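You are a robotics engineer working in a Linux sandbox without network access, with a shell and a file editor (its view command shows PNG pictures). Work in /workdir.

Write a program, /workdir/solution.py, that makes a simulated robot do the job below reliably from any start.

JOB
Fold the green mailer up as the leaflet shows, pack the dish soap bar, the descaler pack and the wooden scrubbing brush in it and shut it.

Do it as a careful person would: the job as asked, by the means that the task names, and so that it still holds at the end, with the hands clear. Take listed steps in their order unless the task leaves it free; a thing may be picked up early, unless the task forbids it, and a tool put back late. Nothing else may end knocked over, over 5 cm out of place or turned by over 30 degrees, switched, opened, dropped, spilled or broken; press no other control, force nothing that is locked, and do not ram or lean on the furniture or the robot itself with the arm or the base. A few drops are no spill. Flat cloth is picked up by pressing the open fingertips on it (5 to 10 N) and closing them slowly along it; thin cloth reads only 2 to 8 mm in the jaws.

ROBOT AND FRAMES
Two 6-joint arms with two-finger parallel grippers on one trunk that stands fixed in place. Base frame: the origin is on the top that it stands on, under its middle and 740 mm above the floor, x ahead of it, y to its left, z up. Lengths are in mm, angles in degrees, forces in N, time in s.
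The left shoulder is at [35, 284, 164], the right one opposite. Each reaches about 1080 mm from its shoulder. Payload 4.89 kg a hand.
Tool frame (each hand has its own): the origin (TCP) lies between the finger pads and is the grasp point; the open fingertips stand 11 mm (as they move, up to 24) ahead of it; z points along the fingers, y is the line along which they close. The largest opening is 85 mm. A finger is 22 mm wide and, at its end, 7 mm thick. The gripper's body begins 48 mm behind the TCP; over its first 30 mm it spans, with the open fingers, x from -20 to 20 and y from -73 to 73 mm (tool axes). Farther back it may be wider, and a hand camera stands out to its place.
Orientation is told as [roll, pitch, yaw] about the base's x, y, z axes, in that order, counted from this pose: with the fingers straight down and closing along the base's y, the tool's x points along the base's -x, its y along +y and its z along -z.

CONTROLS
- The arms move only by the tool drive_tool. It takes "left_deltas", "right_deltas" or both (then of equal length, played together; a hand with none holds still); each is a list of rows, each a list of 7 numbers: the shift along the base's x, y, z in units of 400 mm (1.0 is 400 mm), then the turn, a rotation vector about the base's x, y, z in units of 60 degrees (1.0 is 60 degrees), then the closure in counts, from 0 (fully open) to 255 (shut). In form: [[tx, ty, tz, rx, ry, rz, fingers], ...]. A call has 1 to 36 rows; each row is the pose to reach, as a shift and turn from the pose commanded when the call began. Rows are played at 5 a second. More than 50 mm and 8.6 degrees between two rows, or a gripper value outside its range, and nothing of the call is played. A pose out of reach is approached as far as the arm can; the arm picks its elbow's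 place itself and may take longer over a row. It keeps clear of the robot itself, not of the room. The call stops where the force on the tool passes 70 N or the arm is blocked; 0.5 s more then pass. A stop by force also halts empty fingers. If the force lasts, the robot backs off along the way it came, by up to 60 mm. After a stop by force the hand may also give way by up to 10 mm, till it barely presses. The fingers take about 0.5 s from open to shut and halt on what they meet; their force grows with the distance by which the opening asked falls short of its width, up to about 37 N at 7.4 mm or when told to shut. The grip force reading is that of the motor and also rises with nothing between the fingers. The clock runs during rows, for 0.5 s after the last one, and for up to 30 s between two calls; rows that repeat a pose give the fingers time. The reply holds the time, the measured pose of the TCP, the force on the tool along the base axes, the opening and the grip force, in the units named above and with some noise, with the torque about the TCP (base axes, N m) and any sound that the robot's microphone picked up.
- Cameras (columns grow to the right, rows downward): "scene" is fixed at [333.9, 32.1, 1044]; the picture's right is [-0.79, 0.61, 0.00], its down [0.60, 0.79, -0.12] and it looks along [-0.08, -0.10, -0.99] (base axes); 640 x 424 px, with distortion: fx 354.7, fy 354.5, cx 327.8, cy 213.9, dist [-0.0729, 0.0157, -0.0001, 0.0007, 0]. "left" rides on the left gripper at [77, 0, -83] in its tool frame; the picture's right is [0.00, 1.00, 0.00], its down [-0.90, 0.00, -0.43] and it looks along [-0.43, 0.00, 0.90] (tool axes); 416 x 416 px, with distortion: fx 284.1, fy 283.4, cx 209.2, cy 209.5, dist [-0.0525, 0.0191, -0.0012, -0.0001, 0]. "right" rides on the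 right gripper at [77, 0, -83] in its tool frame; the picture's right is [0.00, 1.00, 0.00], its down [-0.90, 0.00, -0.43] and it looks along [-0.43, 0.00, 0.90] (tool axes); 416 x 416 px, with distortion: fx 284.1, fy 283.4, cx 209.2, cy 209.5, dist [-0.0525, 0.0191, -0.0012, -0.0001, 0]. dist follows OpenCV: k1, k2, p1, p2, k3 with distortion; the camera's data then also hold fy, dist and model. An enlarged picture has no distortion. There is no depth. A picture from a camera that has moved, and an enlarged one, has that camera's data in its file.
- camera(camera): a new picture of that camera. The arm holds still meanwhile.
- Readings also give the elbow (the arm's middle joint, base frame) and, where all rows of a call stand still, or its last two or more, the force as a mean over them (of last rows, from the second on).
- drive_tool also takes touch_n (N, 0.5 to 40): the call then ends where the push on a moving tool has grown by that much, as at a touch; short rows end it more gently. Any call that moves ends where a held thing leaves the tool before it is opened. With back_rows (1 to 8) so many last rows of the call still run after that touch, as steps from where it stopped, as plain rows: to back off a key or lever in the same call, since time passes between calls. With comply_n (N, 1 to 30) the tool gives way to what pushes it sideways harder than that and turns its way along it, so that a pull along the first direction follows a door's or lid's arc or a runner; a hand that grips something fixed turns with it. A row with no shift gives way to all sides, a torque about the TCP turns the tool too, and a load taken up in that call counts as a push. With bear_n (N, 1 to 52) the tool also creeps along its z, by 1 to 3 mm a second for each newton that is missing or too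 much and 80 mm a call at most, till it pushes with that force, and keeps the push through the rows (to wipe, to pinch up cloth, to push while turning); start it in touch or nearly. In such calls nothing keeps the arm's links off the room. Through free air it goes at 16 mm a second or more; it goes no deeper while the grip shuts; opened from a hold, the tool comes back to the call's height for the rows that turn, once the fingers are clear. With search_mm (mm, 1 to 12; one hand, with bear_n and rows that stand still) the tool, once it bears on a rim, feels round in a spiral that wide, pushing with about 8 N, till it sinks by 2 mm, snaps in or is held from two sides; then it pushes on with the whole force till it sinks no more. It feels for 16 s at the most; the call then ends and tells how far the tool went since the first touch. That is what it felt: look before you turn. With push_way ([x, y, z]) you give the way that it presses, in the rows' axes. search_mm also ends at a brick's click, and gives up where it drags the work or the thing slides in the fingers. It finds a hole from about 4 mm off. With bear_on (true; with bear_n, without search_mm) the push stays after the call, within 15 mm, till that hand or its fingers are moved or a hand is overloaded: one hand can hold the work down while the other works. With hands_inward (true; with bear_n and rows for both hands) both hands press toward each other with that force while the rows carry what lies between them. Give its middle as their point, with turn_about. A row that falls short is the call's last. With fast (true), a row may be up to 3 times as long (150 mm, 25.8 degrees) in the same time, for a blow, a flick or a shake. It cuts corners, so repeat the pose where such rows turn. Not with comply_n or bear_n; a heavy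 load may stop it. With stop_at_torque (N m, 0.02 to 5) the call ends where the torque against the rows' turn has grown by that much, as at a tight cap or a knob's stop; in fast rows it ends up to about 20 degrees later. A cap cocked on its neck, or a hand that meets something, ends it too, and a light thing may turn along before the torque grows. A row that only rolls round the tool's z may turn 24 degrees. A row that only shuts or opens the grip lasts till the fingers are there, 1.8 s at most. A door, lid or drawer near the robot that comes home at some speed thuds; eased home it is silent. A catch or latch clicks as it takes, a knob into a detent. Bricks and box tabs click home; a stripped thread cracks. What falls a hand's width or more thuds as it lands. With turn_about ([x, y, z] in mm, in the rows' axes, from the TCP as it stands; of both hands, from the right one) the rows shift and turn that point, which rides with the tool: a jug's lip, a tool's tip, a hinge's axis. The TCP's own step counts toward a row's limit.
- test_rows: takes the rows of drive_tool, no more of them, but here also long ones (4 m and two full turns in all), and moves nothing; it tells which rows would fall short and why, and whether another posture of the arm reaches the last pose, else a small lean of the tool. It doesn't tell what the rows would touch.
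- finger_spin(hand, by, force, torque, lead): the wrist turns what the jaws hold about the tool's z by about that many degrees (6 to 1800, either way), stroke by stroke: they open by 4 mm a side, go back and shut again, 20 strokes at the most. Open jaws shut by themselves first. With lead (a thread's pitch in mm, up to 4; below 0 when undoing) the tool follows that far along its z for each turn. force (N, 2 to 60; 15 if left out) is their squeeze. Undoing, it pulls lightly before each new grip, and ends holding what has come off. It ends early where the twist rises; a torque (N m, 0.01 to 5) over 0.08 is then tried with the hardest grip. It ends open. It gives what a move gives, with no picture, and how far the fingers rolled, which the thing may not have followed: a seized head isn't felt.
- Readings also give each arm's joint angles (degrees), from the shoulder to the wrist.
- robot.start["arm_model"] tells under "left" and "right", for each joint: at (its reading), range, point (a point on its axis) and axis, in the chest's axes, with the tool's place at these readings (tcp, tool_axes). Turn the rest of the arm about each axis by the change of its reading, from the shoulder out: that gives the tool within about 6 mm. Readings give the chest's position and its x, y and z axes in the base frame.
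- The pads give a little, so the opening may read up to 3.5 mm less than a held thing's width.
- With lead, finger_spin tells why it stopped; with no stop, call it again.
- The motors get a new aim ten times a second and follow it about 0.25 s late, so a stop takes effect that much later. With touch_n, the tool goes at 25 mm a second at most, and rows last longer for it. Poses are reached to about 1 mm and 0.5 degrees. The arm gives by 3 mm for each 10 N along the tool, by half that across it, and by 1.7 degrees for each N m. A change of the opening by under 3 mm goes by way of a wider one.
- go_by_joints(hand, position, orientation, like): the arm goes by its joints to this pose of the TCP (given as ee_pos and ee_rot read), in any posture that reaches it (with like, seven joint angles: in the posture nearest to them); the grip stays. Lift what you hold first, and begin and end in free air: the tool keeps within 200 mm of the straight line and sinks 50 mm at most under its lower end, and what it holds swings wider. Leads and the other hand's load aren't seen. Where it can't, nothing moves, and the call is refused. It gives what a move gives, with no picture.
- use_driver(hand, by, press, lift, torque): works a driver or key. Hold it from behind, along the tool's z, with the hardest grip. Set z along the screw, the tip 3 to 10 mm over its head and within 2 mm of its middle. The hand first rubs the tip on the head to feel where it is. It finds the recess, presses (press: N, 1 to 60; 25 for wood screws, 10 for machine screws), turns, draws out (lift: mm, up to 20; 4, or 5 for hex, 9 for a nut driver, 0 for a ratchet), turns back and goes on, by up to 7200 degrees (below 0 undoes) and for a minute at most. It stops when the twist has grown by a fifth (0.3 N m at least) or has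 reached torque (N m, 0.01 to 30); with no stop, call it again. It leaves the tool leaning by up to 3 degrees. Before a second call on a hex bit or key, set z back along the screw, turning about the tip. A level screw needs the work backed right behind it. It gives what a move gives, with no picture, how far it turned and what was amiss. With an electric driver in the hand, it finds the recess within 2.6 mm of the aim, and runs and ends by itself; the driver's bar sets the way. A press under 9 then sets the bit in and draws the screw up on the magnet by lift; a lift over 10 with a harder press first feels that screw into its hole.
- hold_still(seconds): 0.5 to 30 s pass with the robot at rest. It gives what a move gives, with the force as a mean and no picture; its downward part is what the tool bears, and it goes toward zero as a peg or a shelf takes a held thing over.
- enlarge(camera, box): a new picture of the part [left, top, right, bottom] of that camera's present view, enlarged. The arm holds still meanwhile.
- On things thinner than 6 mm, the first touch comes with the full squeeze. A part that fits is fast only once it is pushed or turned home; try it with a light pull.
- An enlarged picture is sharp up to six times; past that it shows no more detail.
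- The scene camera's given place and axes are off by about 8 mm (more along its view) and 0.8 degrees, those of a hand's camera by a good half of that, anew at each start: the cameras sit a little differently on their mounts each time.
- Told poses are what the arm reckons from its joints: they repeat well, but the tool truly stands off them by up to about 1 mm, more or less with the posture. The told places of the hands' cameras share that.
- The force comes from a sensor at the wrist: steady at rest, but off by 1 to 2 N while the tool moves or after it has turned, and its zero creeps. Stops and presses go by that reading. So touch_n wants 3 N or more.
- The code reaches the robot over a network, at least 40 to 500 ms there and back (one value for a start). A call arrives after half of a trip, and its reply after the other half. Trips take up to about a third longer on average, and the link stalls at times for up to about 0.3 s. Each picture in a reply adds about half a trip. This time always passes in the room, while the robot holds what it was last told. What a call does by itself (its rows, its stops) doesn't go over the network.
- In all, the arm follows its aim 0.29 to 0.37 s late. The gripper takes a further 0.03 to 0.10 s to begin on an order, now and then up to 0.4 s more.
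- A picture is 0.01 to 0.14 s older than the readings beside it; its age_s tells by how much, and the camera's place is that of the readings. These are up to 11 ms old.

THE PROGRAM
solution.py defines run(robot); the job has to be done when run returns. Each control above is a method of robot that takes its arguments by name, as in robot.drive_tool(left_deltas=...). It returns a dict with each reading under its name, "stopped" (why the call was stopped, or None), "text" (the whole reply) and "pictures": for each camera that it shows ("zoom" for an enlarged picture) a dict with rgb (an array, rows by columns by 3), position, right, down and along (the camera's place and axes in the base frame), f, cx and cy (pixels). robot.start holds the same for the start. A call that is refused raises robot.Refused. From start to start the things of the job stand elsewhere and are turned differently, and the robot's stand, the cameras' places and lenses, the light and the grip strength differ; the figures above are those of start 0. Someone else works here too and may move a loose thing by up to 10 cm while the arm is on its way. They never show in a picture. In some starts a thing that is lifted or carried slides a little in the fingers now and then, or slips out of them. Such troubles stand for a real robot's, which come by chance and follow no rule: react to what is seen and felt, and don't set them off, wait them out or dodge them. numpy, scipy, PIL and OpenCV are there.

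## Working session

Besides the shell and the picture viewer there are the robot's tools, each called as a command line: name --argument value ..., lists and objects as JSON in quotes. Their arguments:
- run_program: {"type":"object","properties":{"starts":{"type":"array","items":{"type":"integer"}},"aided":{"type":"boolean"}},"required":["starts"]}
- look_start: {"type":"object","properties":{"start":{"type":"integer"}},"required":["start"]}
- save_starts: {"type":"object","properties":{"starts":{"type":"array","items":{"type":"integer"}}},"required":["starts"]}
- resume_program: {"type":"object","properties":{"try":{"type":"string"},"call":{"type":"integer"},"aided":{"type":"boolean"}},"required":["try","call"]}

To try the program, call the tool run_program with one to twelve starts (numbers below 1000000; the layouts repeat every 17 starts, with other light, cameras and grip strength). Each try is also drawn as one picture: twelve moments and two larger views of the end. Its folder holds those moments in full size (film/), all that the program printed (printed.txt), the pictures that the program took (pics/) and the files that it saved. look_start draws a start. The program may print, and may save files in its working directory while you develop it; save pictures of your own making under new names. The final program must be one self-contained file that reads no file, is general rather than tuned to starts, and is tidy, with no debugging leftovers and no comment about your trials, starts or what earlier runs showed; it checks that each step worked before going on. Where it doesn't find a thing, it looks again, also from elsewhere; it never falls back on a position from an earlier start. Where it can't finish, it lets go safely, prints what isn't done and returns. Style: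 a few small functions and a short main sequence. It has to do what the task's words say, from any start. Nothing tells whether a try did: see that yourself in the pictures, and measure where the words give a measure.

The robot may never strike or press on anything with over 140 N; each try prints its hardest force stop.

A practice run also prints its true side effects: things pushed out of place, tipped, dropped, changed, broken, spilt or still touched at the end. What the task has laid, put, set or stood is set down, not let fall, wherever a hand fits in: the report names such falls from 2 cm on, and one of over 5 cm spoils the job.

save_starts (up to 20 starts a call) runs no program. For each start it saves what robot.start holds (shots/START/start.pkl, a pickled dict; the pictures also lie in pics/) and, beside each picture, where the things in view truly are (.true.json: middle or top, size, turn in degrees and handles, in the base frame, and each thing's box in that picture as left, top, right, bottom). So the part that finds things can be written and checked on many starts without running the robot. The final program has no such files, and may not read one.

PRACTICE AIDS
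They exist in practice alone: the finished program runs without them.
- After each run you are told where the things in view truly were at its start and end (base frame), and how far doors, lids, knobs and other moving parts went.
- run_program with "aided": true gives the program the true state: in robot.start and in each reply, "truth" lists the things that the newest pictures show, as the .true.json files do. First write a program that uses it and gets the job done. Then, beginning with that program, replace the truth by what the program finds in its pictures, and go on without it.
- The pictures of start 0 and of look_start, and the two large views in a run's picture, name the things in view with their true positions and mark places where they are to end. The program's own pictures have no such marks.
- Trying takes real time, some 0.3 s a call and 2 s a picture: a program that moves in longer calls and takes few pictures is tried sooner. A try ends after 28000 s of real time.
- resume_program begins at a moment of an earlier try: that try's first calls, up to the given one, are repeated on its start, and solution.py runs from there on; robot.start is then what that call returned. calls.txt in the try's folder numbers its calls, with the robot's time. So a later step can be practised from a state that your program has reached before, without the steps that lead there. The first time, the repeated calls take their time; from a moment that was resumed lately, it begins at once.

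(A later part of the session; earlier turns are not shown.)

```bash
cd /workdir/dev && cat core.py && cat steps.py
```

```text
import re
from itertools import product

import cv2
import numpy as np
from scipy.spatial.distance import cdist
from scipy.spatial.transform import Rotation

HANDS = ("left", "right")
SHOULDER = {"left": np.array([60.0, 420.0, 164.0]), "right": np.array([60.0, -420.0, 164.0])}
SIDE = {"left": 1, "right": -1}
X, Y, Z = np.eye(3)
MAST = np.array([[0, 0, z, 22] for z in range(0, 900, 30)] + [[x, 0, z, 32] for x in (-50, -10, 30) for z in (30, 70)])


class Failed(Exception):
    """A step did not work and cannot be put right."""


def turn(axis, degrees):
    return Rotation.from_rotvec(np.radians(degrees) * np.asarray(axis, float)).as_matrix()


def way(degrees):
    return np.array([np.cos(np.radians(degrees)), np.sin(np.radians(degrees))])


def bearing(vector):
    return np.degrees(np.arctan2(vector[1], vector[0]))


def wrap(degrees, period=360):
    return (degrees + period / 2) % period - period / 2


# A hand's pose is [x, y, z, lean_x, lean_y, heading, gap]: the point between the fingertips, the
# degrees that the wrist leans toward x and y, the direction of the camera's side, and the opening.

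def tool_frame(pose):
    """The TCP and the tool's axes for a pose."""
    axes = turn([-pose[4], pose[3], 0], 1) @ turn(Z, pose[5]) @ np.diag([1.0, -1, -1])
    tip_ahead = np.sqrt(57 ** 2 - (max(pose[6], 0) / 2 - 5.5) ** 2) - 32.6
    return pose[:3] - tip_ahead * axes[:, 2], axes


def arm_swing(hand, pose):
    """The direction in which the arm points for a pose."""
    tcp, axes = tool_frame(pose)
    reach = (tcp - 242 * axes[:, 2] - SHOULDER[hand])[:2]
    return bearing(reach) + SIDE[hand] * np.degrees(np.arcsin(134 / max(np.hypot(*reach), 134)))


def unwound(hand, pose):
    """The same pose with its heading counted from the wrist's stop, so that no turn passes the stop."""
    pose = np.array(pose, float)
    stop = arm_swing(hand, pose)
    pose[5] = stop + (pose[5] - stop) % 360
    return pose


def arm_balls(hand, pose):
    """Balls [x, y, z, radius] that cover the arm's root, forearm and hand, and the wrist's room in degrees."""
    tcp, axes = tool_frame(pose)
    base, z = SHOULDER[hand], axes[:, 2]
    wrist = tcp - 242 * z
    swing = arm_swing(hand, pose)
    out, side = np.append(way(swing), 0), np.append(way(swing - 90 * SIDE[hand]), 0)
    link = np.cross(side, z) * SIDE[hand]
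    link /= np.linalg.norm(link)
    span = wrist - 100 * link - 134 * side - base
    length = np.linalg.norm(span)
    rise = np.arctan2(span[2], span @ out) + np.arccos(np.clip((425 ** 2 + length ** 2 - 392 ** 2) / (850 * length), -1, 1))
    elbow = base + 425 * (out * np.cos(rise) + Z * np.sin(rise))

    def rod(a, b, radius, count=6):
        return np.c_[np.linspace(a, b, count), np.full(count, radius)]

    def tool(x, y, behind):
        return tcp + axes @ [x, y, -behind]

    root = [rod(base - 110 * Z, base + 20 * Z, 72), rod(base + 38 * side, base + 158 * side, 72),
            rod(base + 138 * side, elbow + 138 * side, 52, 10)]
    fingers = [rod(tool(0, s * (pose[6] / 2 + 15), 28), tool(0, s * y, behind), 13, 4)
               for s in (-1, 1) for y, behind in ((pose[6] / 2, -12), (58, 70))]
    end = [rod(base + span - 13 * side, wrist - 100 * link, 45), rod(wrist - 100 * link, wrist + 10 * link, 42),
           rod(wrist - 20 * z, tool(0, 0, 95), 40), rod(tool(-38, 0, 100), tool(80, 0, 98), 22), *fingers]
    room = 175 - np.degrees(np.arccos(np.clip(-link @ axes[:, 0], -1, 1)))
    return np.vstack(root), rod(elbow, base + span, 40, 10), np.vstack(end), min(3 * room, length - 150, 810 - length)


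def clearance(poses):
    """Roughly the least room in mm between the arms, their own roots and the mast at these poses."""
    def apart(a, b):
        return (cdist(a[:, :3], b[:, :3]) - a[:, 3:] - b[:, 3]).min()

    rooms, arms = [], []
    for hand, pose in poses.items():
        root, forearm, end, room = arm_balls(hand, pose)
        rooms += [room, apart(root, end) - 10, apart(np.vstack([forearm, end]), MAST)]
        arms.append(np.vstack([root, forearm, end]))
    return min(rooms + [apart(*arms)] if len(arms) == 2 else rooms)


def detour(starts, ends):
    """One pose for each hand to pass on the shortest way that keeps the arms clear of the robot."""
    def stops(hand):
        middle = (starts[hand] + ends[hand]) / 2
        if np.array_equal(starts[hand], ends[hand]):
            return [middle]
        places = [(x, SIDE[hand] * y) for x, y in ((200, 120), (290, 170), (370, 260), (400, 450), (300, 0), (420, 80))]
        return [middle, starts[hand], ends[hand]] + [np.r_[place, middle[2] + 20, 0, 0, middle[5:]] for place in places]

    def length(a, b):
        return [np.linalg.norm((b[hand] - a[hand]) * [1, 1, 1, 5, 5, 2, 0]) for hand in HANDS]

    def free(a, b, room):
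        shares = np.linspace(0, 1, int(max(length(a, b)) / 25) + 2)
        return all(clearance({hand: a[hand] + s * (b[hand] - a[hand]) for hand in HANDS}) >= room for s in shares)

    vias = [dict(zip(HANDS, pair)) for pair in product(*map(stops, HANDS))]
    vias.sort(key=lambda via: np.linalg.norm(length(starts, via)) + np.linalg.norm(length(via, ends)))
    for room in (20, 5):
        room = min(room, clearance(starts) - 3, clearance(ends) - 3)
        for via in vias:
            if free(via, starts, room) and free(via, ends, room):
                return via
    raise Failed("the hands have no clear way to their places")


class Arms:
    """Moves both hands through lists of poses and keeps the latest readings."""

    def __init__(self, robot):
        self.robot, self.reading = robot, robot.start
        self.pose, self.aim = {}, {}
        for hand in HANDS:
            self.adopt(hand, min(85.0, self.gap(hand)))

    def gap(self, hand):
        return self.reading[hand + "_finger_gap"]

    def force(self, hand):
        return np.array(self.reading[hand + "_contact_force"], float)

    def measured(self, hand):
        axes = Rotation.from_euler("xyz", self.reading[hand + "_ee_rot"], degrees=True).as_matrix()
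        return np.array(self.reading[hand + "_ee_pos"], float), axes @ np.diag([-1.0, 1, -1])

    def adopt(self, hand, gap):
        """Take the measured pose as the commanded one."""
        tcp, axes = self.aim[hand] = self.measured(hand)
        up = -axes[:, 2]
        lean = way(bearing(up)) * np.degrees(np.arccos(np.clip(up[2], -1, 1)))
        heading = bearing(turn([lean[1], -lean[0], 0], 1) @ axes[:, 0])
        pose = np.array([0, 0, 0, *lean, heading, gap])
        pose[:3] = tcp - tool_frame(pose)[0]
        self.pose[hand] = unwound(hand, pose)

    def spread(self, paths, step):
        """Cut the paths into rows; the hands pass their n-th poses together."""
        rows = {hand: [self.pose[hand]] for hand in paths}
        for i in range(max(map(len, paths.values()))):
            legs = {hand: path[min(i, len(path) - 1)] - rows[hand][-1] for hand, path in paths.items()}
            count = max(max(np.linalg.norm(leg[:3]) / step, np.linalg.norm(leg[3:6]) / 7.0) for leg in legs.values())
            count = max(1, int(np.ceil(count - 1e-6)))
            for hand, leg in legs.items():
                rows[hand] += [rows[hand][-1] + leg * (k + 1) / count for k in range(count)]
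        return {hand: poses[1:] for hand, poses in rows.items()}

    def row(self, hand, pose):
        (tcp, axes), (tcp0, axes0) = tool_frame(pose), self.aim[hand]
        spin = np.degrees(Rotation.from_matrix(axes @ axes0.T).as_rotvec())
        return [float(x) for x in (*(tcp - tcp0) / 400, *spin / 60, np.clip(255 - 3 * pose[6], 0, 255))]

    def move(self, paths, step=40, **options):
        """Follow the paths ({hand: [pose, ...]}) at `step` mm a row; False if the hands did not get there."""
        rows = self.spread(paths, step)
        while any(rows.values()):
            part = {hand: poses[:36] for hand, poses in rows.items()}
            deltas = {hand + "_deltas": [self.row(hand, p) for p in poses] for hand, poses in part.items()}
            self.reading = self.robot.drive_tool(**deltas, **options)
            stop = self.reading["stopped"] or ""
            short = [hand for hand in part if f"{hand} hand out of reach" in self.reading["text"]]
            for hand, poses in part.items():
                self.pose[hand], self.aim[hand] = poses[-1], tool_frame(poses[-1])
            for hand in HANDS:
                if hand in short or stop and (hand in part or self.force(hand)[2] < 15):
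                    self.adopt(hand, self.pose[hand][6])
            parted = re.search(r"row (\d+).*left the tool", stop)
            if short or stop and not parted:
                return False
            done = int(parted[1]) - 1 if parted else 36
            rows = {hand: poses[done:] for hand, poses in rows.items()}
        return True

    def wait(self, seconds):
        self.reading = self.robot.hold_still(seconds=seconds)

    def picture(self, camera):
        return self.robot.camera(camera=camera)["pictures"][camera]


class Frame:
    """A place on the table with axes u and v; `flip` (1 or -1) tells on which side of v the u axis lies."""

    def __init__(self, origin, v_heading, flip):
        self.origin, self.v_heading, self.flip = np.array([*origin[:2], 0.0]), v_heading, flip
        self.axes = np.array([[*way(v_heading - 90 * flip), 0], [*way(v_heading), 0], Z]).T

    def to_base(self, points):
        return np.asarray(points, float) @ self.axes.T + self.origin

    def from_base(self, points):
        return (np.asarray(points, float) - self.origin) @ self.axes

    def toward(self, goal):
        """Frames on the way from this one to the goal."""
        spin = wrap(goal.v_heading - self.v_heading)
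        return [Frame(self.origin + s * (goal.origin - self.origin), self.v_heading + s * spin, self.flip)
                for s in np.linspace(0, 1, int(abs(spin) / 5) + 2)]

    def pose(self, hand, tip, lean=(0, 0), heading=0, gap=0):
        flat = self.axes[:2, :2]
        return unwound(hand, [*self.to_base(tip), *flat @ lean, bearing(flat @ way(heading)), gap])


# The mailer in its own frame: u along the front wall, v from the floor's middle toward the lid.
CARD, HALF_V, WALL, LID, TUCK = 3.0, 58.75, 62.7, 114.5, 57.0
EAR_U, EAR, SIDE_U, OUTER, TOP, INNER = 95.0, 54.5, 98.0, 63.0, 7.0, 61.0


def raised(pose, height):
    return np.r_[pose[:2], max(pose[2], height), pose[3:]]


def with_gap(pose, gap):
    return np.r_[pose[:6], gap]


class Flap:
    """A flap that lies on the table, hinged at (u, v), pointing toward `out` degrees; worked by one hand."""

    def __init__(self, frame, hand, hinge, out, length, camera):
        self.frame, self.hand, self.length, self.camera = frame, hand, length, camera
        self.hinge, self.out = np.array([*hinge, CARD / 2]), np.append(way(out), 0)

    def point(self, angle, radius, under=0.0):
        cos, sin = way(angle)
        return self.hinge + self.out * (radius * cos + under * sin) + Z * (radius * sin - under * cos)

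    def push(self, angle, bite, drop=0, gap=50, lean=5):
        """The outer finger's toe is `drop` mm below the point of the flap that is `bite` mm in from its edge."""
        cos, sin = way(lean)
        tip = self.point(angle, self.length - bite, CARD / 2) - drop * Z - gap / 2 * (self.out * cos - Z * sin)
        return self.frame.pose(self.hand, tip, lean * self.out[:2], self.camera, gap)

    def pinch(self, gap=0):
        return self.frame.pose(self.hand, self.point(90, self.length - 18), (0, 0), self.camera, gap)


class Job:
    def __init__(self, arms, frame):
        self.arms, self.frame = arms, frame
        self.near, self.far = HANDS[::-frame.flip]
        self.height = 110

    def fly(self, goals, above=10):
        """Bring the hands up, over and down to just above these poses."""
        def aloft(poses):
            rise = max(0, self.height - min(poses[hand][2] for hand in goals))
            return {**arms.pose, **{hand: raised(poses[hand], min(poses[hand][2] + rise, self.height + 60)) for hand in goals}}

        arms = self.arms
        starts, ends = aloft(arms.pose), aloft(goals)
        via = detour(starts, ends)
        paths = {hand: [starts[hand], via[hand], ends[hand], raised(goal, goal[2] + above)] for hand, goal in goals.items()}
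        if not arms.move(paths):
            raise Failed("a hand could not get to its place")

    def fly_alone(self, hand, goal):
        """Bring one hand to a pose and the other out of its way."""
        other = HANDS[hand == "left"]
        self.fly({hand: goal, other: np.array([380, SIDE[other] * (200 if other == self.far else 480), 260, 0, 0, 180, 50])}, 0)

    def pressing(self, hand, spot, toward, lean=25, gap=0, camera=0):
        """The pose in which the fingertips rest on the card at `spot`, the wrist leaning `toward` degrees."""
        cos, sin = way(lean)
        tip = [*(spot - 11 * cos * way(toward)), CARD + 11 * sin]
        return self.frame.pose(hand, tip, lean * way(toward), toward + camera, gap)

    def take_places(self, holder, hold, worker, start):
        self.fly({holder: hold, worker: start}, 10)
        before = self.arms.force(holder)[2]
        self.arms.move({holder: [hold - np.r_[0, 0, 15, 0, 0, 0, 0]], worker: [start]}, step=7)
        if self.arms.force(holder)[2] - before < 20:
            raise Failed("the mailer could not be held down")

    def lift_edge(self, flap):
        """Stand a flat flap up by the friction of a finger pad on its edge."""
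        arms, hand = self.arms, flap.hand
        arms.move({hand: [flap.push(0, 8)]}, step=4)
        arms.move({hand: [flap.push(a, min(8, 10.5 - a / 6)) for a in (2, 5, 9, 14, 20, 27, 34, 34)]})
        arms.move({hand: [flap.push(30, -6), flap.push(0, -6)]}, step=15)
        arms.move({hand: [flap.push(15, 4, 15), flap.push(20, 5, 15), flap.push(27, 4, 15)]}, step=6)
        arms.move({hand: [flap.push(a, max(0, 6 - a / 12), 15, 50 - (a - 25) * 0.43, 5 - (a - 25) / 13) for a in range(34, 91, 8)]})

    def grip(self, flap):
        self.arms.move({flap.hand: [flap.push(90, 18, 0, 22, 0), flap.push(90, 18, 0, 12, 0), flap.pinch(6), flap.pinch(), flap.pinch()]})

    def first_flap(self, hinge_v, out, length, spots_v):
        """The roomiest way to hold the blank and raise this flap where the blank lies."""
        plans = []
        for (worker, holder), lean, u, camera, v, toward, back in product(
                ((self.near, self.far), (self.far, self.near)), (25, 35), (30, -30, 65, -65), (180, 0), spots_v, range(0, 181, 30), (0, 180)):
            flap = Flap(self.frame, worker, (u, hinge_v), out, length, camera)
            hold = self.pressing(holder, (u, v), -np.sign(out) * toward, lean, camera=back)
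            sweep = flap.push(0, -8), flap.push(145 if out < 0 else 90, 13, 0, 22, 0)
            plans.append((min(clearance({holder: hold, worker: p}) for p in sweep), flap, holder, hold))
            if plans[-1][0] > 18:
                break
        return max(plans, key=lambda plan: plan[0])[1:]

    def slide(self, goal):
        """Slide the mailer to the goal frame by its front wall."""
        arms, frames = self.arms, self.frame.toward(goal)
        plans = [(hand, [Flap(frame, hand, (u, -HALF_V), -90, WALL, camera).pinch() for frame in frames])
                 for hand, u, camera in product((self.near, self.far), (30, -30), (180, 0))]
        hand, path = max(plans, key=lambda plan: min(30, *(clearance({plan[0]: pose}) for pose in plan[1])))
        self.fly_alone(hand, with_gap(path[0], 44))
        arms.move({hand: [path[0]] * 3 + path + [path[-1], with_gap(path[-1], 30), with_gap(path[-1], 30)]}, step=15)
        self.frame = goal

    def front_wall(self):
        arms = self.arms
        flap, holder, hold = self.first_flap(-HALF_V, -90, WALL, (90,))
        self.take_places(holder, hold, flap.hand, flap.push(0, -8))
        self.lift_edge(flap)
        over = [flap.push(a, 13, 0, 22, 0) for a in range(90, 146, 11)]
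        arms.move({flap.hand: over})
        arms.wait(8)
        arms.move({flap.hand: over[::-1] + [flap.push(a, 13, 0, 22, 0) for a in (80, 70)]})

    def back_wall(self):
        arms, hand = self.arms, self.near
        tuck = Flap(self.frame, hand, (20, HALF_V + WALL + LID), 90, TUCK, 180)
        self.take_places(self.far, self.pressing(self.far, (20, 165), -50, 30), hand, tuck.push(0, -8))
        self.lift_edge(tuck)
        self.grip(tuck)
        hold = self.pressing(self.far, (125, -25), -15, 35, 40, 180)
        self.fly({self.far: hold}, 10)
        arms.move({self.far: [hold - np.r_[0, 0, 15, 0, 0, 0, 0]]}, step=7)
        wall = Flap(self.frame, hand, (20, HALF_V), 90, WALL + LID, 180)

        def carry(angle):
            stretch = 2.5 * max(0, 1 - angle / 70)
            lean = -max(0, angle - 100) * 0.5
            tip = wall.point(angle, wall.length + stretch) + (TUCK - 18) * np.array([0, *way(90 - lean)])
            return self.frame.pose(hand, tip, (0, lean), 180)

        for a in range(0, 140, 24):
            arms.move({hand: [carry(b) for b in range(a + 4, a + 25, 4)]})
        arms.picture("scene")
        arms.wait(8)
        arms.move({hand: [carry(b) for b in range(140, 79, -5)]})
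        self.height = 250
        arms.move({hand: [with_gap(arms.pose[hand], 70)] * 2})
```

```bash
cd /workdir/dev && cat spy.py mock.py e8.py e9.py util.py sh.py ../last.sh; ls ../runs
```

```text
# ---------------------------------------------------------------- dev only
np.set_printoptions(suppress=True, precision=1, linewidth=200)
_log = open('log.txt', 'w')
def log(*a):
    _log.write(' '.join(map(str, a)) + '\n'); _log.flush()
class Spy:
    def __init__(s, robot):
        s._r = robot; s.start = robot.start; s.Refused = robot.Refused; s.n = 0; s.T = {}; s.arms = None; s.F = None; s.tag = ''
        s.note(robot.start)
    def note(s, r):
        o = []
        for t in sorted(r.get('truth') or [], key=lambda t: t['name']):
            n = t['name']; s.T[n.replace('green mailer ', '')] = t
            if n == 'green mailer': o.append(f"box{[int(x) for x in t['centre']]},{t['yaw']:.0f},{t['tilt']:.0f}".replace(' ', ''))
            elif 'now' in t and abs(t['now']) > 1.5: o.append(''.join(w[0] for w in n.split()[2:]).upper() + f"{t['now']:.0f}")
        return ' '.join(o)
    def frame(s, flip):
        t = s.T['green mailer']; s.F = Frame(t['centre'], t['yaw'] + 90, flip); return s.F
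    def __getattr__(s, name):
        def call(**kw):
            import sys
            r = getattr(s._r, name)(**kw); s.n += 1; st = s.note(r); o = []
            f = sys._getframe(1); names = []
            while f and f.f_code.co_name != 'run':
                if f.f_code.co_name not in ('move', 'wait', 'picture', 'go', 'drive'): names.append(f.f_code.co_name)
                f = f.f_back
            M = s.F.axes if s.F else np.eye(3)
            if 'left_ee_pos' in r and s.arms:
                for h in HANDS:
                    e = ''
                    if h + '_deltas' in kw:
                        e = f"e{M.T @ (np.array(r[h + '_ee_pos']) - s.arms.aim[h][0] - 400 * np.array(kw[h + '_deltas'][-1][:3]))} g{r[h + '_finger_gap']} "
                    o.append(f"{h[0].upper()} {e}F{M.T @ r[h + '_contact_force']}")
            ex = [l for l in r['text'].split('\n') if not l.startswith(('left_', 'right_', 'time', 'chest', 'stops so far', 'left joints allow', 'right joints allow'))] if name in ('drive_tool', 'hold_still') else ''
            log(' '.join(f"#{s.n} t{r.get('time', 0):.0f} {'<'.join(names[:2])} {s.tag} {kw.get('camera', '')} {' '.join(o)} | {st} {ex or ''}".split()))
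            return r
        return call
def variant(robot):
    return int(np.argmin(abs(np.array([427.8,462.7,448.3,453.4,444.1,453.9])-robot.start['pictures']['scene']['f'])))
import sys,os,pickle,numpy as np
from scipy.spatial.transform import Rotation as Rot
sys.path.insert(0,'/workdir/dev'); import kin,util
os.chdir('/tmp'); S={}; exec(compile(open('/workdir/solution.py').read(),'sol','exec'),S)
D=np.diag([-1.,1,-1])
class Mock:
    Refused=RuntimeError
    def __init__(s,st):
        s.start=st; s.t=0; s.worst={}
        s.P={h:(np.array(st[h+'_ee_pos']),Rot.from_euler('xyz',st[h+'_ee_rot'],degrees=True).as_matrix()@D,85) for h in ('left','right')}; s.q={}
    def read(s):
        r={'stopped':None,'text':'','time':s.t,'pictures':{c:None for c in('scene','left','right','zoom')}}
        for h,(p,R,g) in s.P.items():
            z=(p+(np.sqrt(57**2-(g/2-5.5)**2)-32.6)*R[:,2])[2]-11*abs(R[2,0])
            r.update({h+'_ee_pos':p,h+'_ee_rot':Rot.from_matrix(R@D).as_euler('xyz',degrees=True),h+'_finger_gap':g,h+'_grasp_force':0,h+'_ft_torque':np.zeros(3),h+'_contact_force':np.array([0,0,2.7*max(0,3-z)])})
        return r
    def pose(s,h):
        p,R,g=s.P[h]; up=-R[:,2]; lean=S['way'](S['bearing'](up))*np.degrees(np.arccos(np.clip(up[2],-1,1)))
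        q=np.array([0,0,0,*lean,S['bearing'](S['turn']([lean[1],-lean[0],0],1)@R[:,0]),g]); q[:3]=p-S['tool_frame'](q)[0]; return q
    def drive_tool(s,**kw):
        f=sys._getframe(2); names=[]
        while f and f.f_code.co_name!='<module>':
            if f.f_code.co_name not in('move','call'): names.append(f'{f.f_code.co_name}:{f.f_lineno}')
            f=f.f_back
        tag='<'.join(names[:3]); H=[h for h in s.P if h+'_deltas' in kw]; P0=dict(s.P); n=len(kw[H[0]+'_deltas']); s.t+=n*.2+.8
        for i in range(n):
            for h in H:
                r=np.array(kw[h+'_deltas'][i]); p=P0[h][0]+400*r[:3]; R=Rot.from_rotvec(np.radians(60*r[3:6])).as_matrix()@P0[h][1]
                if np.linalg.norm(p-s.P[h][0])>50 or np.degrees(Rot.from_matrix(R@s.P[h][1].T).magnitude())>8.6: s.note(tag,-99,'STEP')
                s.P[h]=(p,R,85-r[6]/3); a=kin.ik(h,p,R)
                if a is None: s.note(tag,-99,h+' noik'); continue
                q=a[0]; m=np.minimum(q-kin.LO,kin.HI-q); s.note(tag,m.min()+10,f'{h} joint{m.argmin()} {q[m.argmin()]:.0f}')
                if h in s.q and abs(q-s.q[h]).max()>30: s.note(tag,-98,f'{h} jump{abs(q-s.q[h]).argmax()}')
                s.q[h]=q
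            B={h:S['arm_balls'](h,s.pose(h)) for h in s.P}
            ap=lambda a,b:(S['cdist'](a[:,:3],b[:,:3])-a[:,3:]-b[:,3]).min()
            for h in H: s.note(tag,ap(B[h][0],B[h][2])-10,h+' self'); s.note(tag,ap(np.vstack(B[h][1:3]),S['MAST']),h+' mast')
            s.note(tag,ap(*[np.vstack(B[h][:3]) for h in B]),'arms')
        return s.read()
    def note(s,tag,v,why):
        if v<s.worst.get(tag,(15,))[0]: s.worst[tag]=(round(v),why)
    def hold_still(s,seconds): s.t+=seconds; return s.read()
    def camera(s,**k): return s.read()
    enlarge=camera
_fr=S['Spy'].frame
S['Spy'].frame=lambda s,flip: s.__dict__['J'].frame if 'J' in s.__dict__ else _fr(s,flip)
if __name__=='__main__':
  for i in sys.argv[1:]:
    if i.isdigit():
        st=util.start(int(i)); st['truth']=list(util.truth(int(i)).values())
    else: st=pickle.load(open('/workdir/'+i,'rb'))
    m=Mock(st); S['run'](m); print(i,f't={m.t:.0f}',m.worst)
def run(robot):
    robot=Spy(robot); A=robot.arms=Arms(robot)
    flip=1 if robot.T['green mailer']['centre'][1]<0 else -1
    J=Job(A,robot.frame(flip))
    def look():
        want=J.frame; A.picture('scene'); J.frame=robot.frame(flip); log('want',want.origin,want.v_heading-90)
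    x=float(np.clip(J.frame.origin[0]+45,225,275))
    robot.J=J
    J.front_wall()
    J.slide(Frame((x,-185),170,1)); look()
    J.back_wall(); look()
    J.slide(Frame((x,-150),220,1)); look()
    J.fly_alone(J.near,np.r_[x+60,-150,300,25,0,180,50]); A.picture(J.near); look()
def run(robot):
    V=variant(robot)
    robot=Spy(robot); A=robot.arms=Arms(robot)
    J=Job(A,robot.frame(1)); robot.J=J; h='right'
    J.frame=Frame((273,-127.7),171.1,1)
    f=Flap(J.frame,h,(30,-HALF_V),-90,WALL,180)
    bite,lean,stepwise=[(8,5,1),(12,5,1),(8,12,0),(8,5,0),(5,5,0),(12,5,0)][V]; log(V,bite,lean)
    up=-7*np.sin(np.radians(lean-5))
    J.take_places('left',J.pressing('left',(30,22),60,30),h,f.push(0,-8,up,50,lean))
    A.move({h:[f.push(0,bite,up,50,lean)]},step=4)
    P=[f.push(a,min(bite,bite+2.5-a/6),up,50,lean) for a in (2,5,9,14,20,27,34)]
    for p in ([[q] for q in P] if stepwise else [P]): A.move({h:p})
    A.move({h:[f.push(30,-6),f.push(0,-6)]},step=15)
    if V==5:
        A.move({h: [f.push(15, 4, 15), f.push(20, 5, 15), f.push(27, 4, 15)]}, step=6)
        A.move({h: [f.push(a, max(0, 6 - a / 12), 15, 50 - (a - 25) * 0.43, 5 - (a - 25) / 13) for a in range(34, 91, 8)]})
        J.grip(f)
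        for d in (4,8,12,16,20): A.move({h:[f.pinch()-np.r_[0,0,d,0,0,0,0]]})
        A.wait(2); A.wait(2)
import numpy as np, cv2, json, pickle
from PIL import Image
def project(p, P):
    P=np.asarray(P,float)-np.asarray(p['position'])
    z=P@np.asarray(p['along']); x=P@np.asarray(p['right'])/z; y=P@np.asarray(p['down'])/z
    if p.get('dist') is not None:
        k1,k2,p1,p2,k3=p['dist']; r=x*x+y*y; g=1+k1*r+k2*r*r+k3*r**3
        x,y=x*g+2*p1*x*y+p2*(r+2*x*x), y*g+p1*(r+2*y*y)+2*p2*x*y
    return np.stack([p['f']*x+p['cx'], p.get('fy',p['f'])*y+p['cy']],-1)
def topview(p, x0,x1,y0,y1,s=1.,z=0):
    # rows: x decreasing; cols: y decreasing
    X,Y=np.meshgrid(np.arange(x1,x0,-s),np.arange(y1,y0,-s),indexing='ij')
    uv=project(p,np.stack([X,Y,0*X+z],-1)).astype(np.float32)
    return cv2.remap(p['rgb'],uv[...,0],uv[...,1],cv2.INTER_CUBIC)
def loadpic(f):
    p=json.load(open(f[:-4]+'.json')); p['rgb']=np.array(Image.open(f).convert('RGB'))
    for k in ['position','right','down','along']: p[k]=np.array(p[k])
    return p
def start(i): return pickle.load(open(f'/workdir/shots/{i}/start.pkl','rb'))
def truth(i):
    T={}
    for c in ['scene','left','right']:
        for t in json.load(open(f'/workdir/shots/{i}/pics/000_{c}.true.json'))['things']: T[t['name']]=t
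    return T
def sheet(ims,n,fn,size=None):
    ims=[Image.fromarray(i) if isinstance(i,np.ndarray) else (Image.open(i) if isinstance(i,str) else i) for i in ims]
    if size: ims=[i.resize((int(i.width*size/i.height),size),Image.LANCZOS) for i in ims]
    w=max(i.width for i in ims);h=max(i.height for i in ims)
    W=Image.new('RGB',(w*n,h*((len(ims)+n-1)//n)))
    for j,im in enumerate(ims): W.paste(im,(w*(j%n),h*(j//n)))
    W.save(fn)
import sys,glob,subprocess
from util import *
# usage: sh.py run ncols size idx...
r=sys.argv[1]
d=sorted(glob.glob('/workdir/runs/*'))[int(r)] if r.startswith('-') else glob.glob(f'/workdir/runs/{int(r):03d}_*')[0]
f=sorted(glob.glob(d+'/pics/*.png'),key=lambda x:(int(x.split('/')[-1].split('_')[0]),x))
f=[x for x in f if not x.split('/')[-1].startswith('000')]
idx=[]
for a in sys.argv[4:]:
    if ':' in a: idx+=list(range(len(f)))[slice(*[int(x) if x else None for x in a.split(':')])]
    else: idx.append(int(a))
idx=idx or range(len(f))
ims=[]
for i in idx:
    im=Image.open(f[i]).convert('RGB'); S=int(sys.argv[3])
    if im.width>im.height: im=im.crop(((im.width-im.height)//2,0,(im.width+im.height)//2,im.height))
    im=np.array(im.resize((S,S),Image.LANCZOS)); cv2.putText(im,f'{i} '+f[i].split('/')[-1][:-4],(4,16),0,.55,(255,255,0),1); ims.append(im)
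sheet(ims,int(sys.argv[2]),'/workdir/dev/a.png'); print(d,len(f))
#!/bin/bash
ls -d /workdir/runs/* | tail -${1:-1} | head -1
002_start15
003_start16
004_start16
006_start16
006_start33
006_start50
006_start67
007_start16
007_start33
008_start10
008_start101
008_start16
008_start33
008_start50
008_start67
009_start4
010_start16
010_start2
010_start33
010_start50
010_start7
011_start16
011_start4
011_start7
012_start16
012_start4
013_start101
013_start16
013_start33
013_start50
013_start67
013_start84
```

```bash
cd /workdir && ls runs/012_start16 runs/012_start16/* | head -60; cat runs/012_start16/log.txt | cut -c1-230; ls start0/pics
```

```text
runs/012_start16/calls.txt
runs/012_start16/film.png
runs/012_start16/log.txt
runs/012_start16/printed.txt
runs/012_start16/solution.py

runs/012_start16:
calls.txt
film
film.png
log.txt
pics
printed.txt
solution.py

runs/012_start16/film:
00_0s.png
01_6s.png
02_19s.png
03_30s.png
04_41s.png
05_48s.png
06_61s.png
07_72s.png
08_84s.png
09_89s.png
10_103s.png
11_106s.png

runs/012_start16/pics:
000_left.json
000_left.png
000_right.json
000_right.png
000_scene.json
000_scene.png
018_scene.json
018_scene.png
042_scene.json
042_scene.png
047_scene.json
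047_scene.png
#1 t6 fly<take_places L e[ 0.6 0.2 -0.3] g0.0 F[ 0.2 -4.2 -1.5] R e[0.1 0.2 0. ] g50.3 F[-0.3 -4.6 0.9] | box[273,-128,2],81,0
#2 t7 take_places<front_wall L e[ 0.8 0.1 14. ] g0.0 F[ 4.2 -0.9 33.7] R e[-0.1 -0.1 0.3] g50.3 F[-0.6 -4.6 0.7] | box[273,-128,2],81,0
#3 t9 lift_edge<front_wall L F[ 4.2 -1.1 33.7] R e[ 0.1 -5.4 1.4] g53.0 F[ -2.9 -20.4 0.2] | box[273,-128,2],81,1
#4 t12 lift_edge<front_wall L F[ 4.4 -0.3 34.1] R e[ 0.5 -5.8 2.8] g53.8 F[ -1.5 -22.6 2.4] | box[272,-128,9],81,7 BW7 FW12
#5 t14 lift_edge<front_wall L F[ 4.3 -0.3 34.2] R e[-0.7 0.3 0. ] g50.3 F[-0.3 -4.5 0.5] | box[273,-128,2],81,0
#6 t16 lift_edge<front_wall L F[ 4.4 -0.4 34.3] R e[ 0.1 -5.8 2.4] g53.4 F[ -1.2 -21.6 0.6] | box[273,-128,5],81,4 BW4 FW4
#7 t19 lift_edge<front_wall L F[ 3.3 3.5 33.3] R e[ 0.1 -1.2 2.6] g22.2 F[ 0.8 -8.3 0.6] | box[272,-128,2],81,0 FW87
#8 t21 front_wall L F[ 4.1 3.5 34.3] R e[ 0.2 -2.5 3.1] g22.6 F[-2.4 -8.8 6.1] | box[272,-128,2],81,0 FW137 LFE-2 RFE-2
#9 t30 front_wall L F[ 4.4 3.7 34.1] R F[-0.9 -8.1 4.7] | box[272,-128,2],81,0 FW139 LFE-6 RFE-6
#10 t32 front_wall L F[ 4.2 3.7 34.2] R e[ 0.1 0.3 -0.1] g21.4 F[-0.1 -3.8 0.3] | box[272,-128,2],81,0 FW82
#11 t38 fly<fly_alone L e[ 0.1 -0.1 0. ] g50.3 F[ 0.5 -0.3 0.3] R e[ 0.2 -0.1 0. ] g44.1 F[-0.6 -4.5 0.6] | box[272,-127,2],81,0 FW82
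#12 t41 slide L F[ 0.1 -0.5 0.3] R e[ 0.4 -0.4 0.5] g30.0 F[ 0. -4.1 0.1] | box[275,-184,2],80,0 FW82
#13 t0 look scene | box[275,-184,2],80,0 FW82
want [ 275. -185.    0.] 80
#14 t48 fly<take_places L e[0.2 0. 0.2] g0.0 F[ 0.6 -5.9 -0.9] R e[ 0.3 -0. 0.2] g49.9 F[-0.1 -4. 0.7] | box[275,-184,2],80,0 FW82
#15 t50 take_places<back_wall L e[ 0.1 -0.2 14.2] g0.0 F[ 9.3 1.3 38.2] R e[ 0.2 -0. 0.4] g49.9 F[-0.7 -4.7 3.1] | box[275,-184,2],80,0 FW82
#16 t52 lift_edge<back_wall L F[ 5.6 -6.8 35.9] R e[-0.4 3.6 -0.4] g53.0 F[-1.8 12.3 1.3] | box[277,-186,2],80,0 FW82
#17 t55 lift_edge<back_wall L F[ 5.6 -6.8 35.6] R e[ 0.5 -0.4 0. ] g49.9 F[-0.6 -4. 0.1] | box[277,-186,2],80,0 FW82 TF6
#18 t56 lift_edge<back_wall L F[ 5.2 -7.1 35.8] R e[-0.1 0.1 0.4] g49.9 F[-0.1 -4.5 2.5] | box[277,-186,2],80,0 FW82 TF6
#19 t58 lift_edge<back_wall L F[ 5.1 -6.9 35.2] R e[0.3 2.8 0.3] g52.3 F[1.7 8.6 0.5] | box[277,-186,2],80,0 FW82 TF16
#20 t61 lift_edge<back_wall L F[ 3.7 -12.7 34.2] R e[-0. 2.2 -0.2] g21.4 F[-0.6 6.9 1.2] | box[278,-186,2],80,0 FW82 TF85
#21 t63 grip<back_wall L F[ 4.6 -8.8 35.6] R e[ 0.4 -1.1 1.5] g3.1 F[-1.9 -5.9 2.8] | box[278,-186,2],80,0 FW82 TF88
#22 t72 fly<back_wall L e[ 0.1 0.2 -0. ] g40.6 F[-0.9 0.9 2.4] R F[ 1.3 -5. 3.8] | box[278,-185,2],80,0 FW82 TF89
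#23 t73 fly<back_wall L e[ 0.7 -1.3 1.8] g41.0 F[1.3 1.4 7.7] R F[-0. -3.9 5.4] | box[278,-185,2],80,0 FW77 RFE-2 TF89
#24 t75 back_wall L e[ 2.2 -8.8 15.4] g44.5 F[ 2.1 -14.3 39.5] R F[ 1.6 -3.6 11. ] | box[277,-186,5],80,2 FW64 RBE2 RFE-6 RLW2 ROW2 TF89
#25 t78 back_wall L F[ 4.4 -10. 42.3] R e[-0.3 -0.1 -0.8] g3.1 F[ 1.3 -5.6 -2.3] | box[277,-187,6],81,2 BW15 FW65 L10 RFE-6 ROW2 TF63
#26 t80 back_wall L F[ 3.2 -9. 41.6] R e[-0.1 0.2 -0. ] g3.1 F[ 2.1 -2.6 -1.4] | box[278,-188,5],81,2 BW39 FW64 L11 RFE-7 ROW2 TF41
#27 t82 back_wall L F[ 3.2 -10.6 40.8] R e[0.5 0.3 1.4] g3.5 F[ 1.5 -1.1 2.9] | box[278,-188,4],82,2 BW64 FW63 L11 RFE-7 ROW2 TF18
#28 t84 back_wall L F[ 2.2 -12. 40.5] R e[ 1.3 -0.7 3. ] g3.5 F[ 3.3 -3. 5.2] | box[278,-188,3],82,1 BW89 FW62 L10 RFE-7 TF-7
#29 t86 back_wall L F[ 2.8 -13.6 39.1] R e[ 1.2 -0.3 3.7] g3.5 F[ 3.5 -3. 6.7] | box[278,-188,3],82,1 BW113 FW59 L9 RFE-6 RLW-14 TF-21
#30 t89 back_wall L F[ 3.9 -2.4 38.3] R e[ 0.7 -0.9 1.4] g3.1 F[ 1.1 -4.9 2.5] | box[275,-188,2],81,0 BW136 FW57 L11 RBE-3 RFE-6 RLW-25 TF-34
#31 t0 back_wall scene | BW137 FW58 L11 RBE-3 RFE-6 RLW-25 TF-34
#32 t98 back_wall L F[ 4.1 -2.6 39.3] R F[-0.2 -5.7 2.8] | BW137 FW58 L10 RBE-4 RFE-6 RLW-25 TF-34
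#33 t102 back_wall L F[ 3.7 -2.1 39.2] R e[-0.9 -0.1 3.4] g3.1 F[-2.9 -4.1 7.5] | BW79 FW58 L2 RFE-6 RLW4 TF9
#34 t103 back_wall L F[ 3.5 -1.7 39.2] R e[ 0.4 0.3 -0.4] g70.6 F[-0.4 -4.2 0.6] | BW78 FW58 RFE-6 RLW4 TF5
#35 t0 look scene | box[274,-188,3],81,1 BW78 FW58 RFE-6 RLW4 TF5
want [ 275. -184.    0.] 80.0
#36 t105 fly<fly_alone L e[-267.3 16. -233. ] g40.2 F[-0.9 1.2 2.6] R e[ -4.1 148. 177.1] g69.8 F[-0.2 -4.4 0.8] | box[274,-189,2],81,0 BW78 FW66 RLW4 TF5 ['stopped in row 3 (left hand): the held thing left the tool; the commanded
000_left.json
000_left.png
000_right.json
000_right.png
000_scene.json
000_scene.png
```

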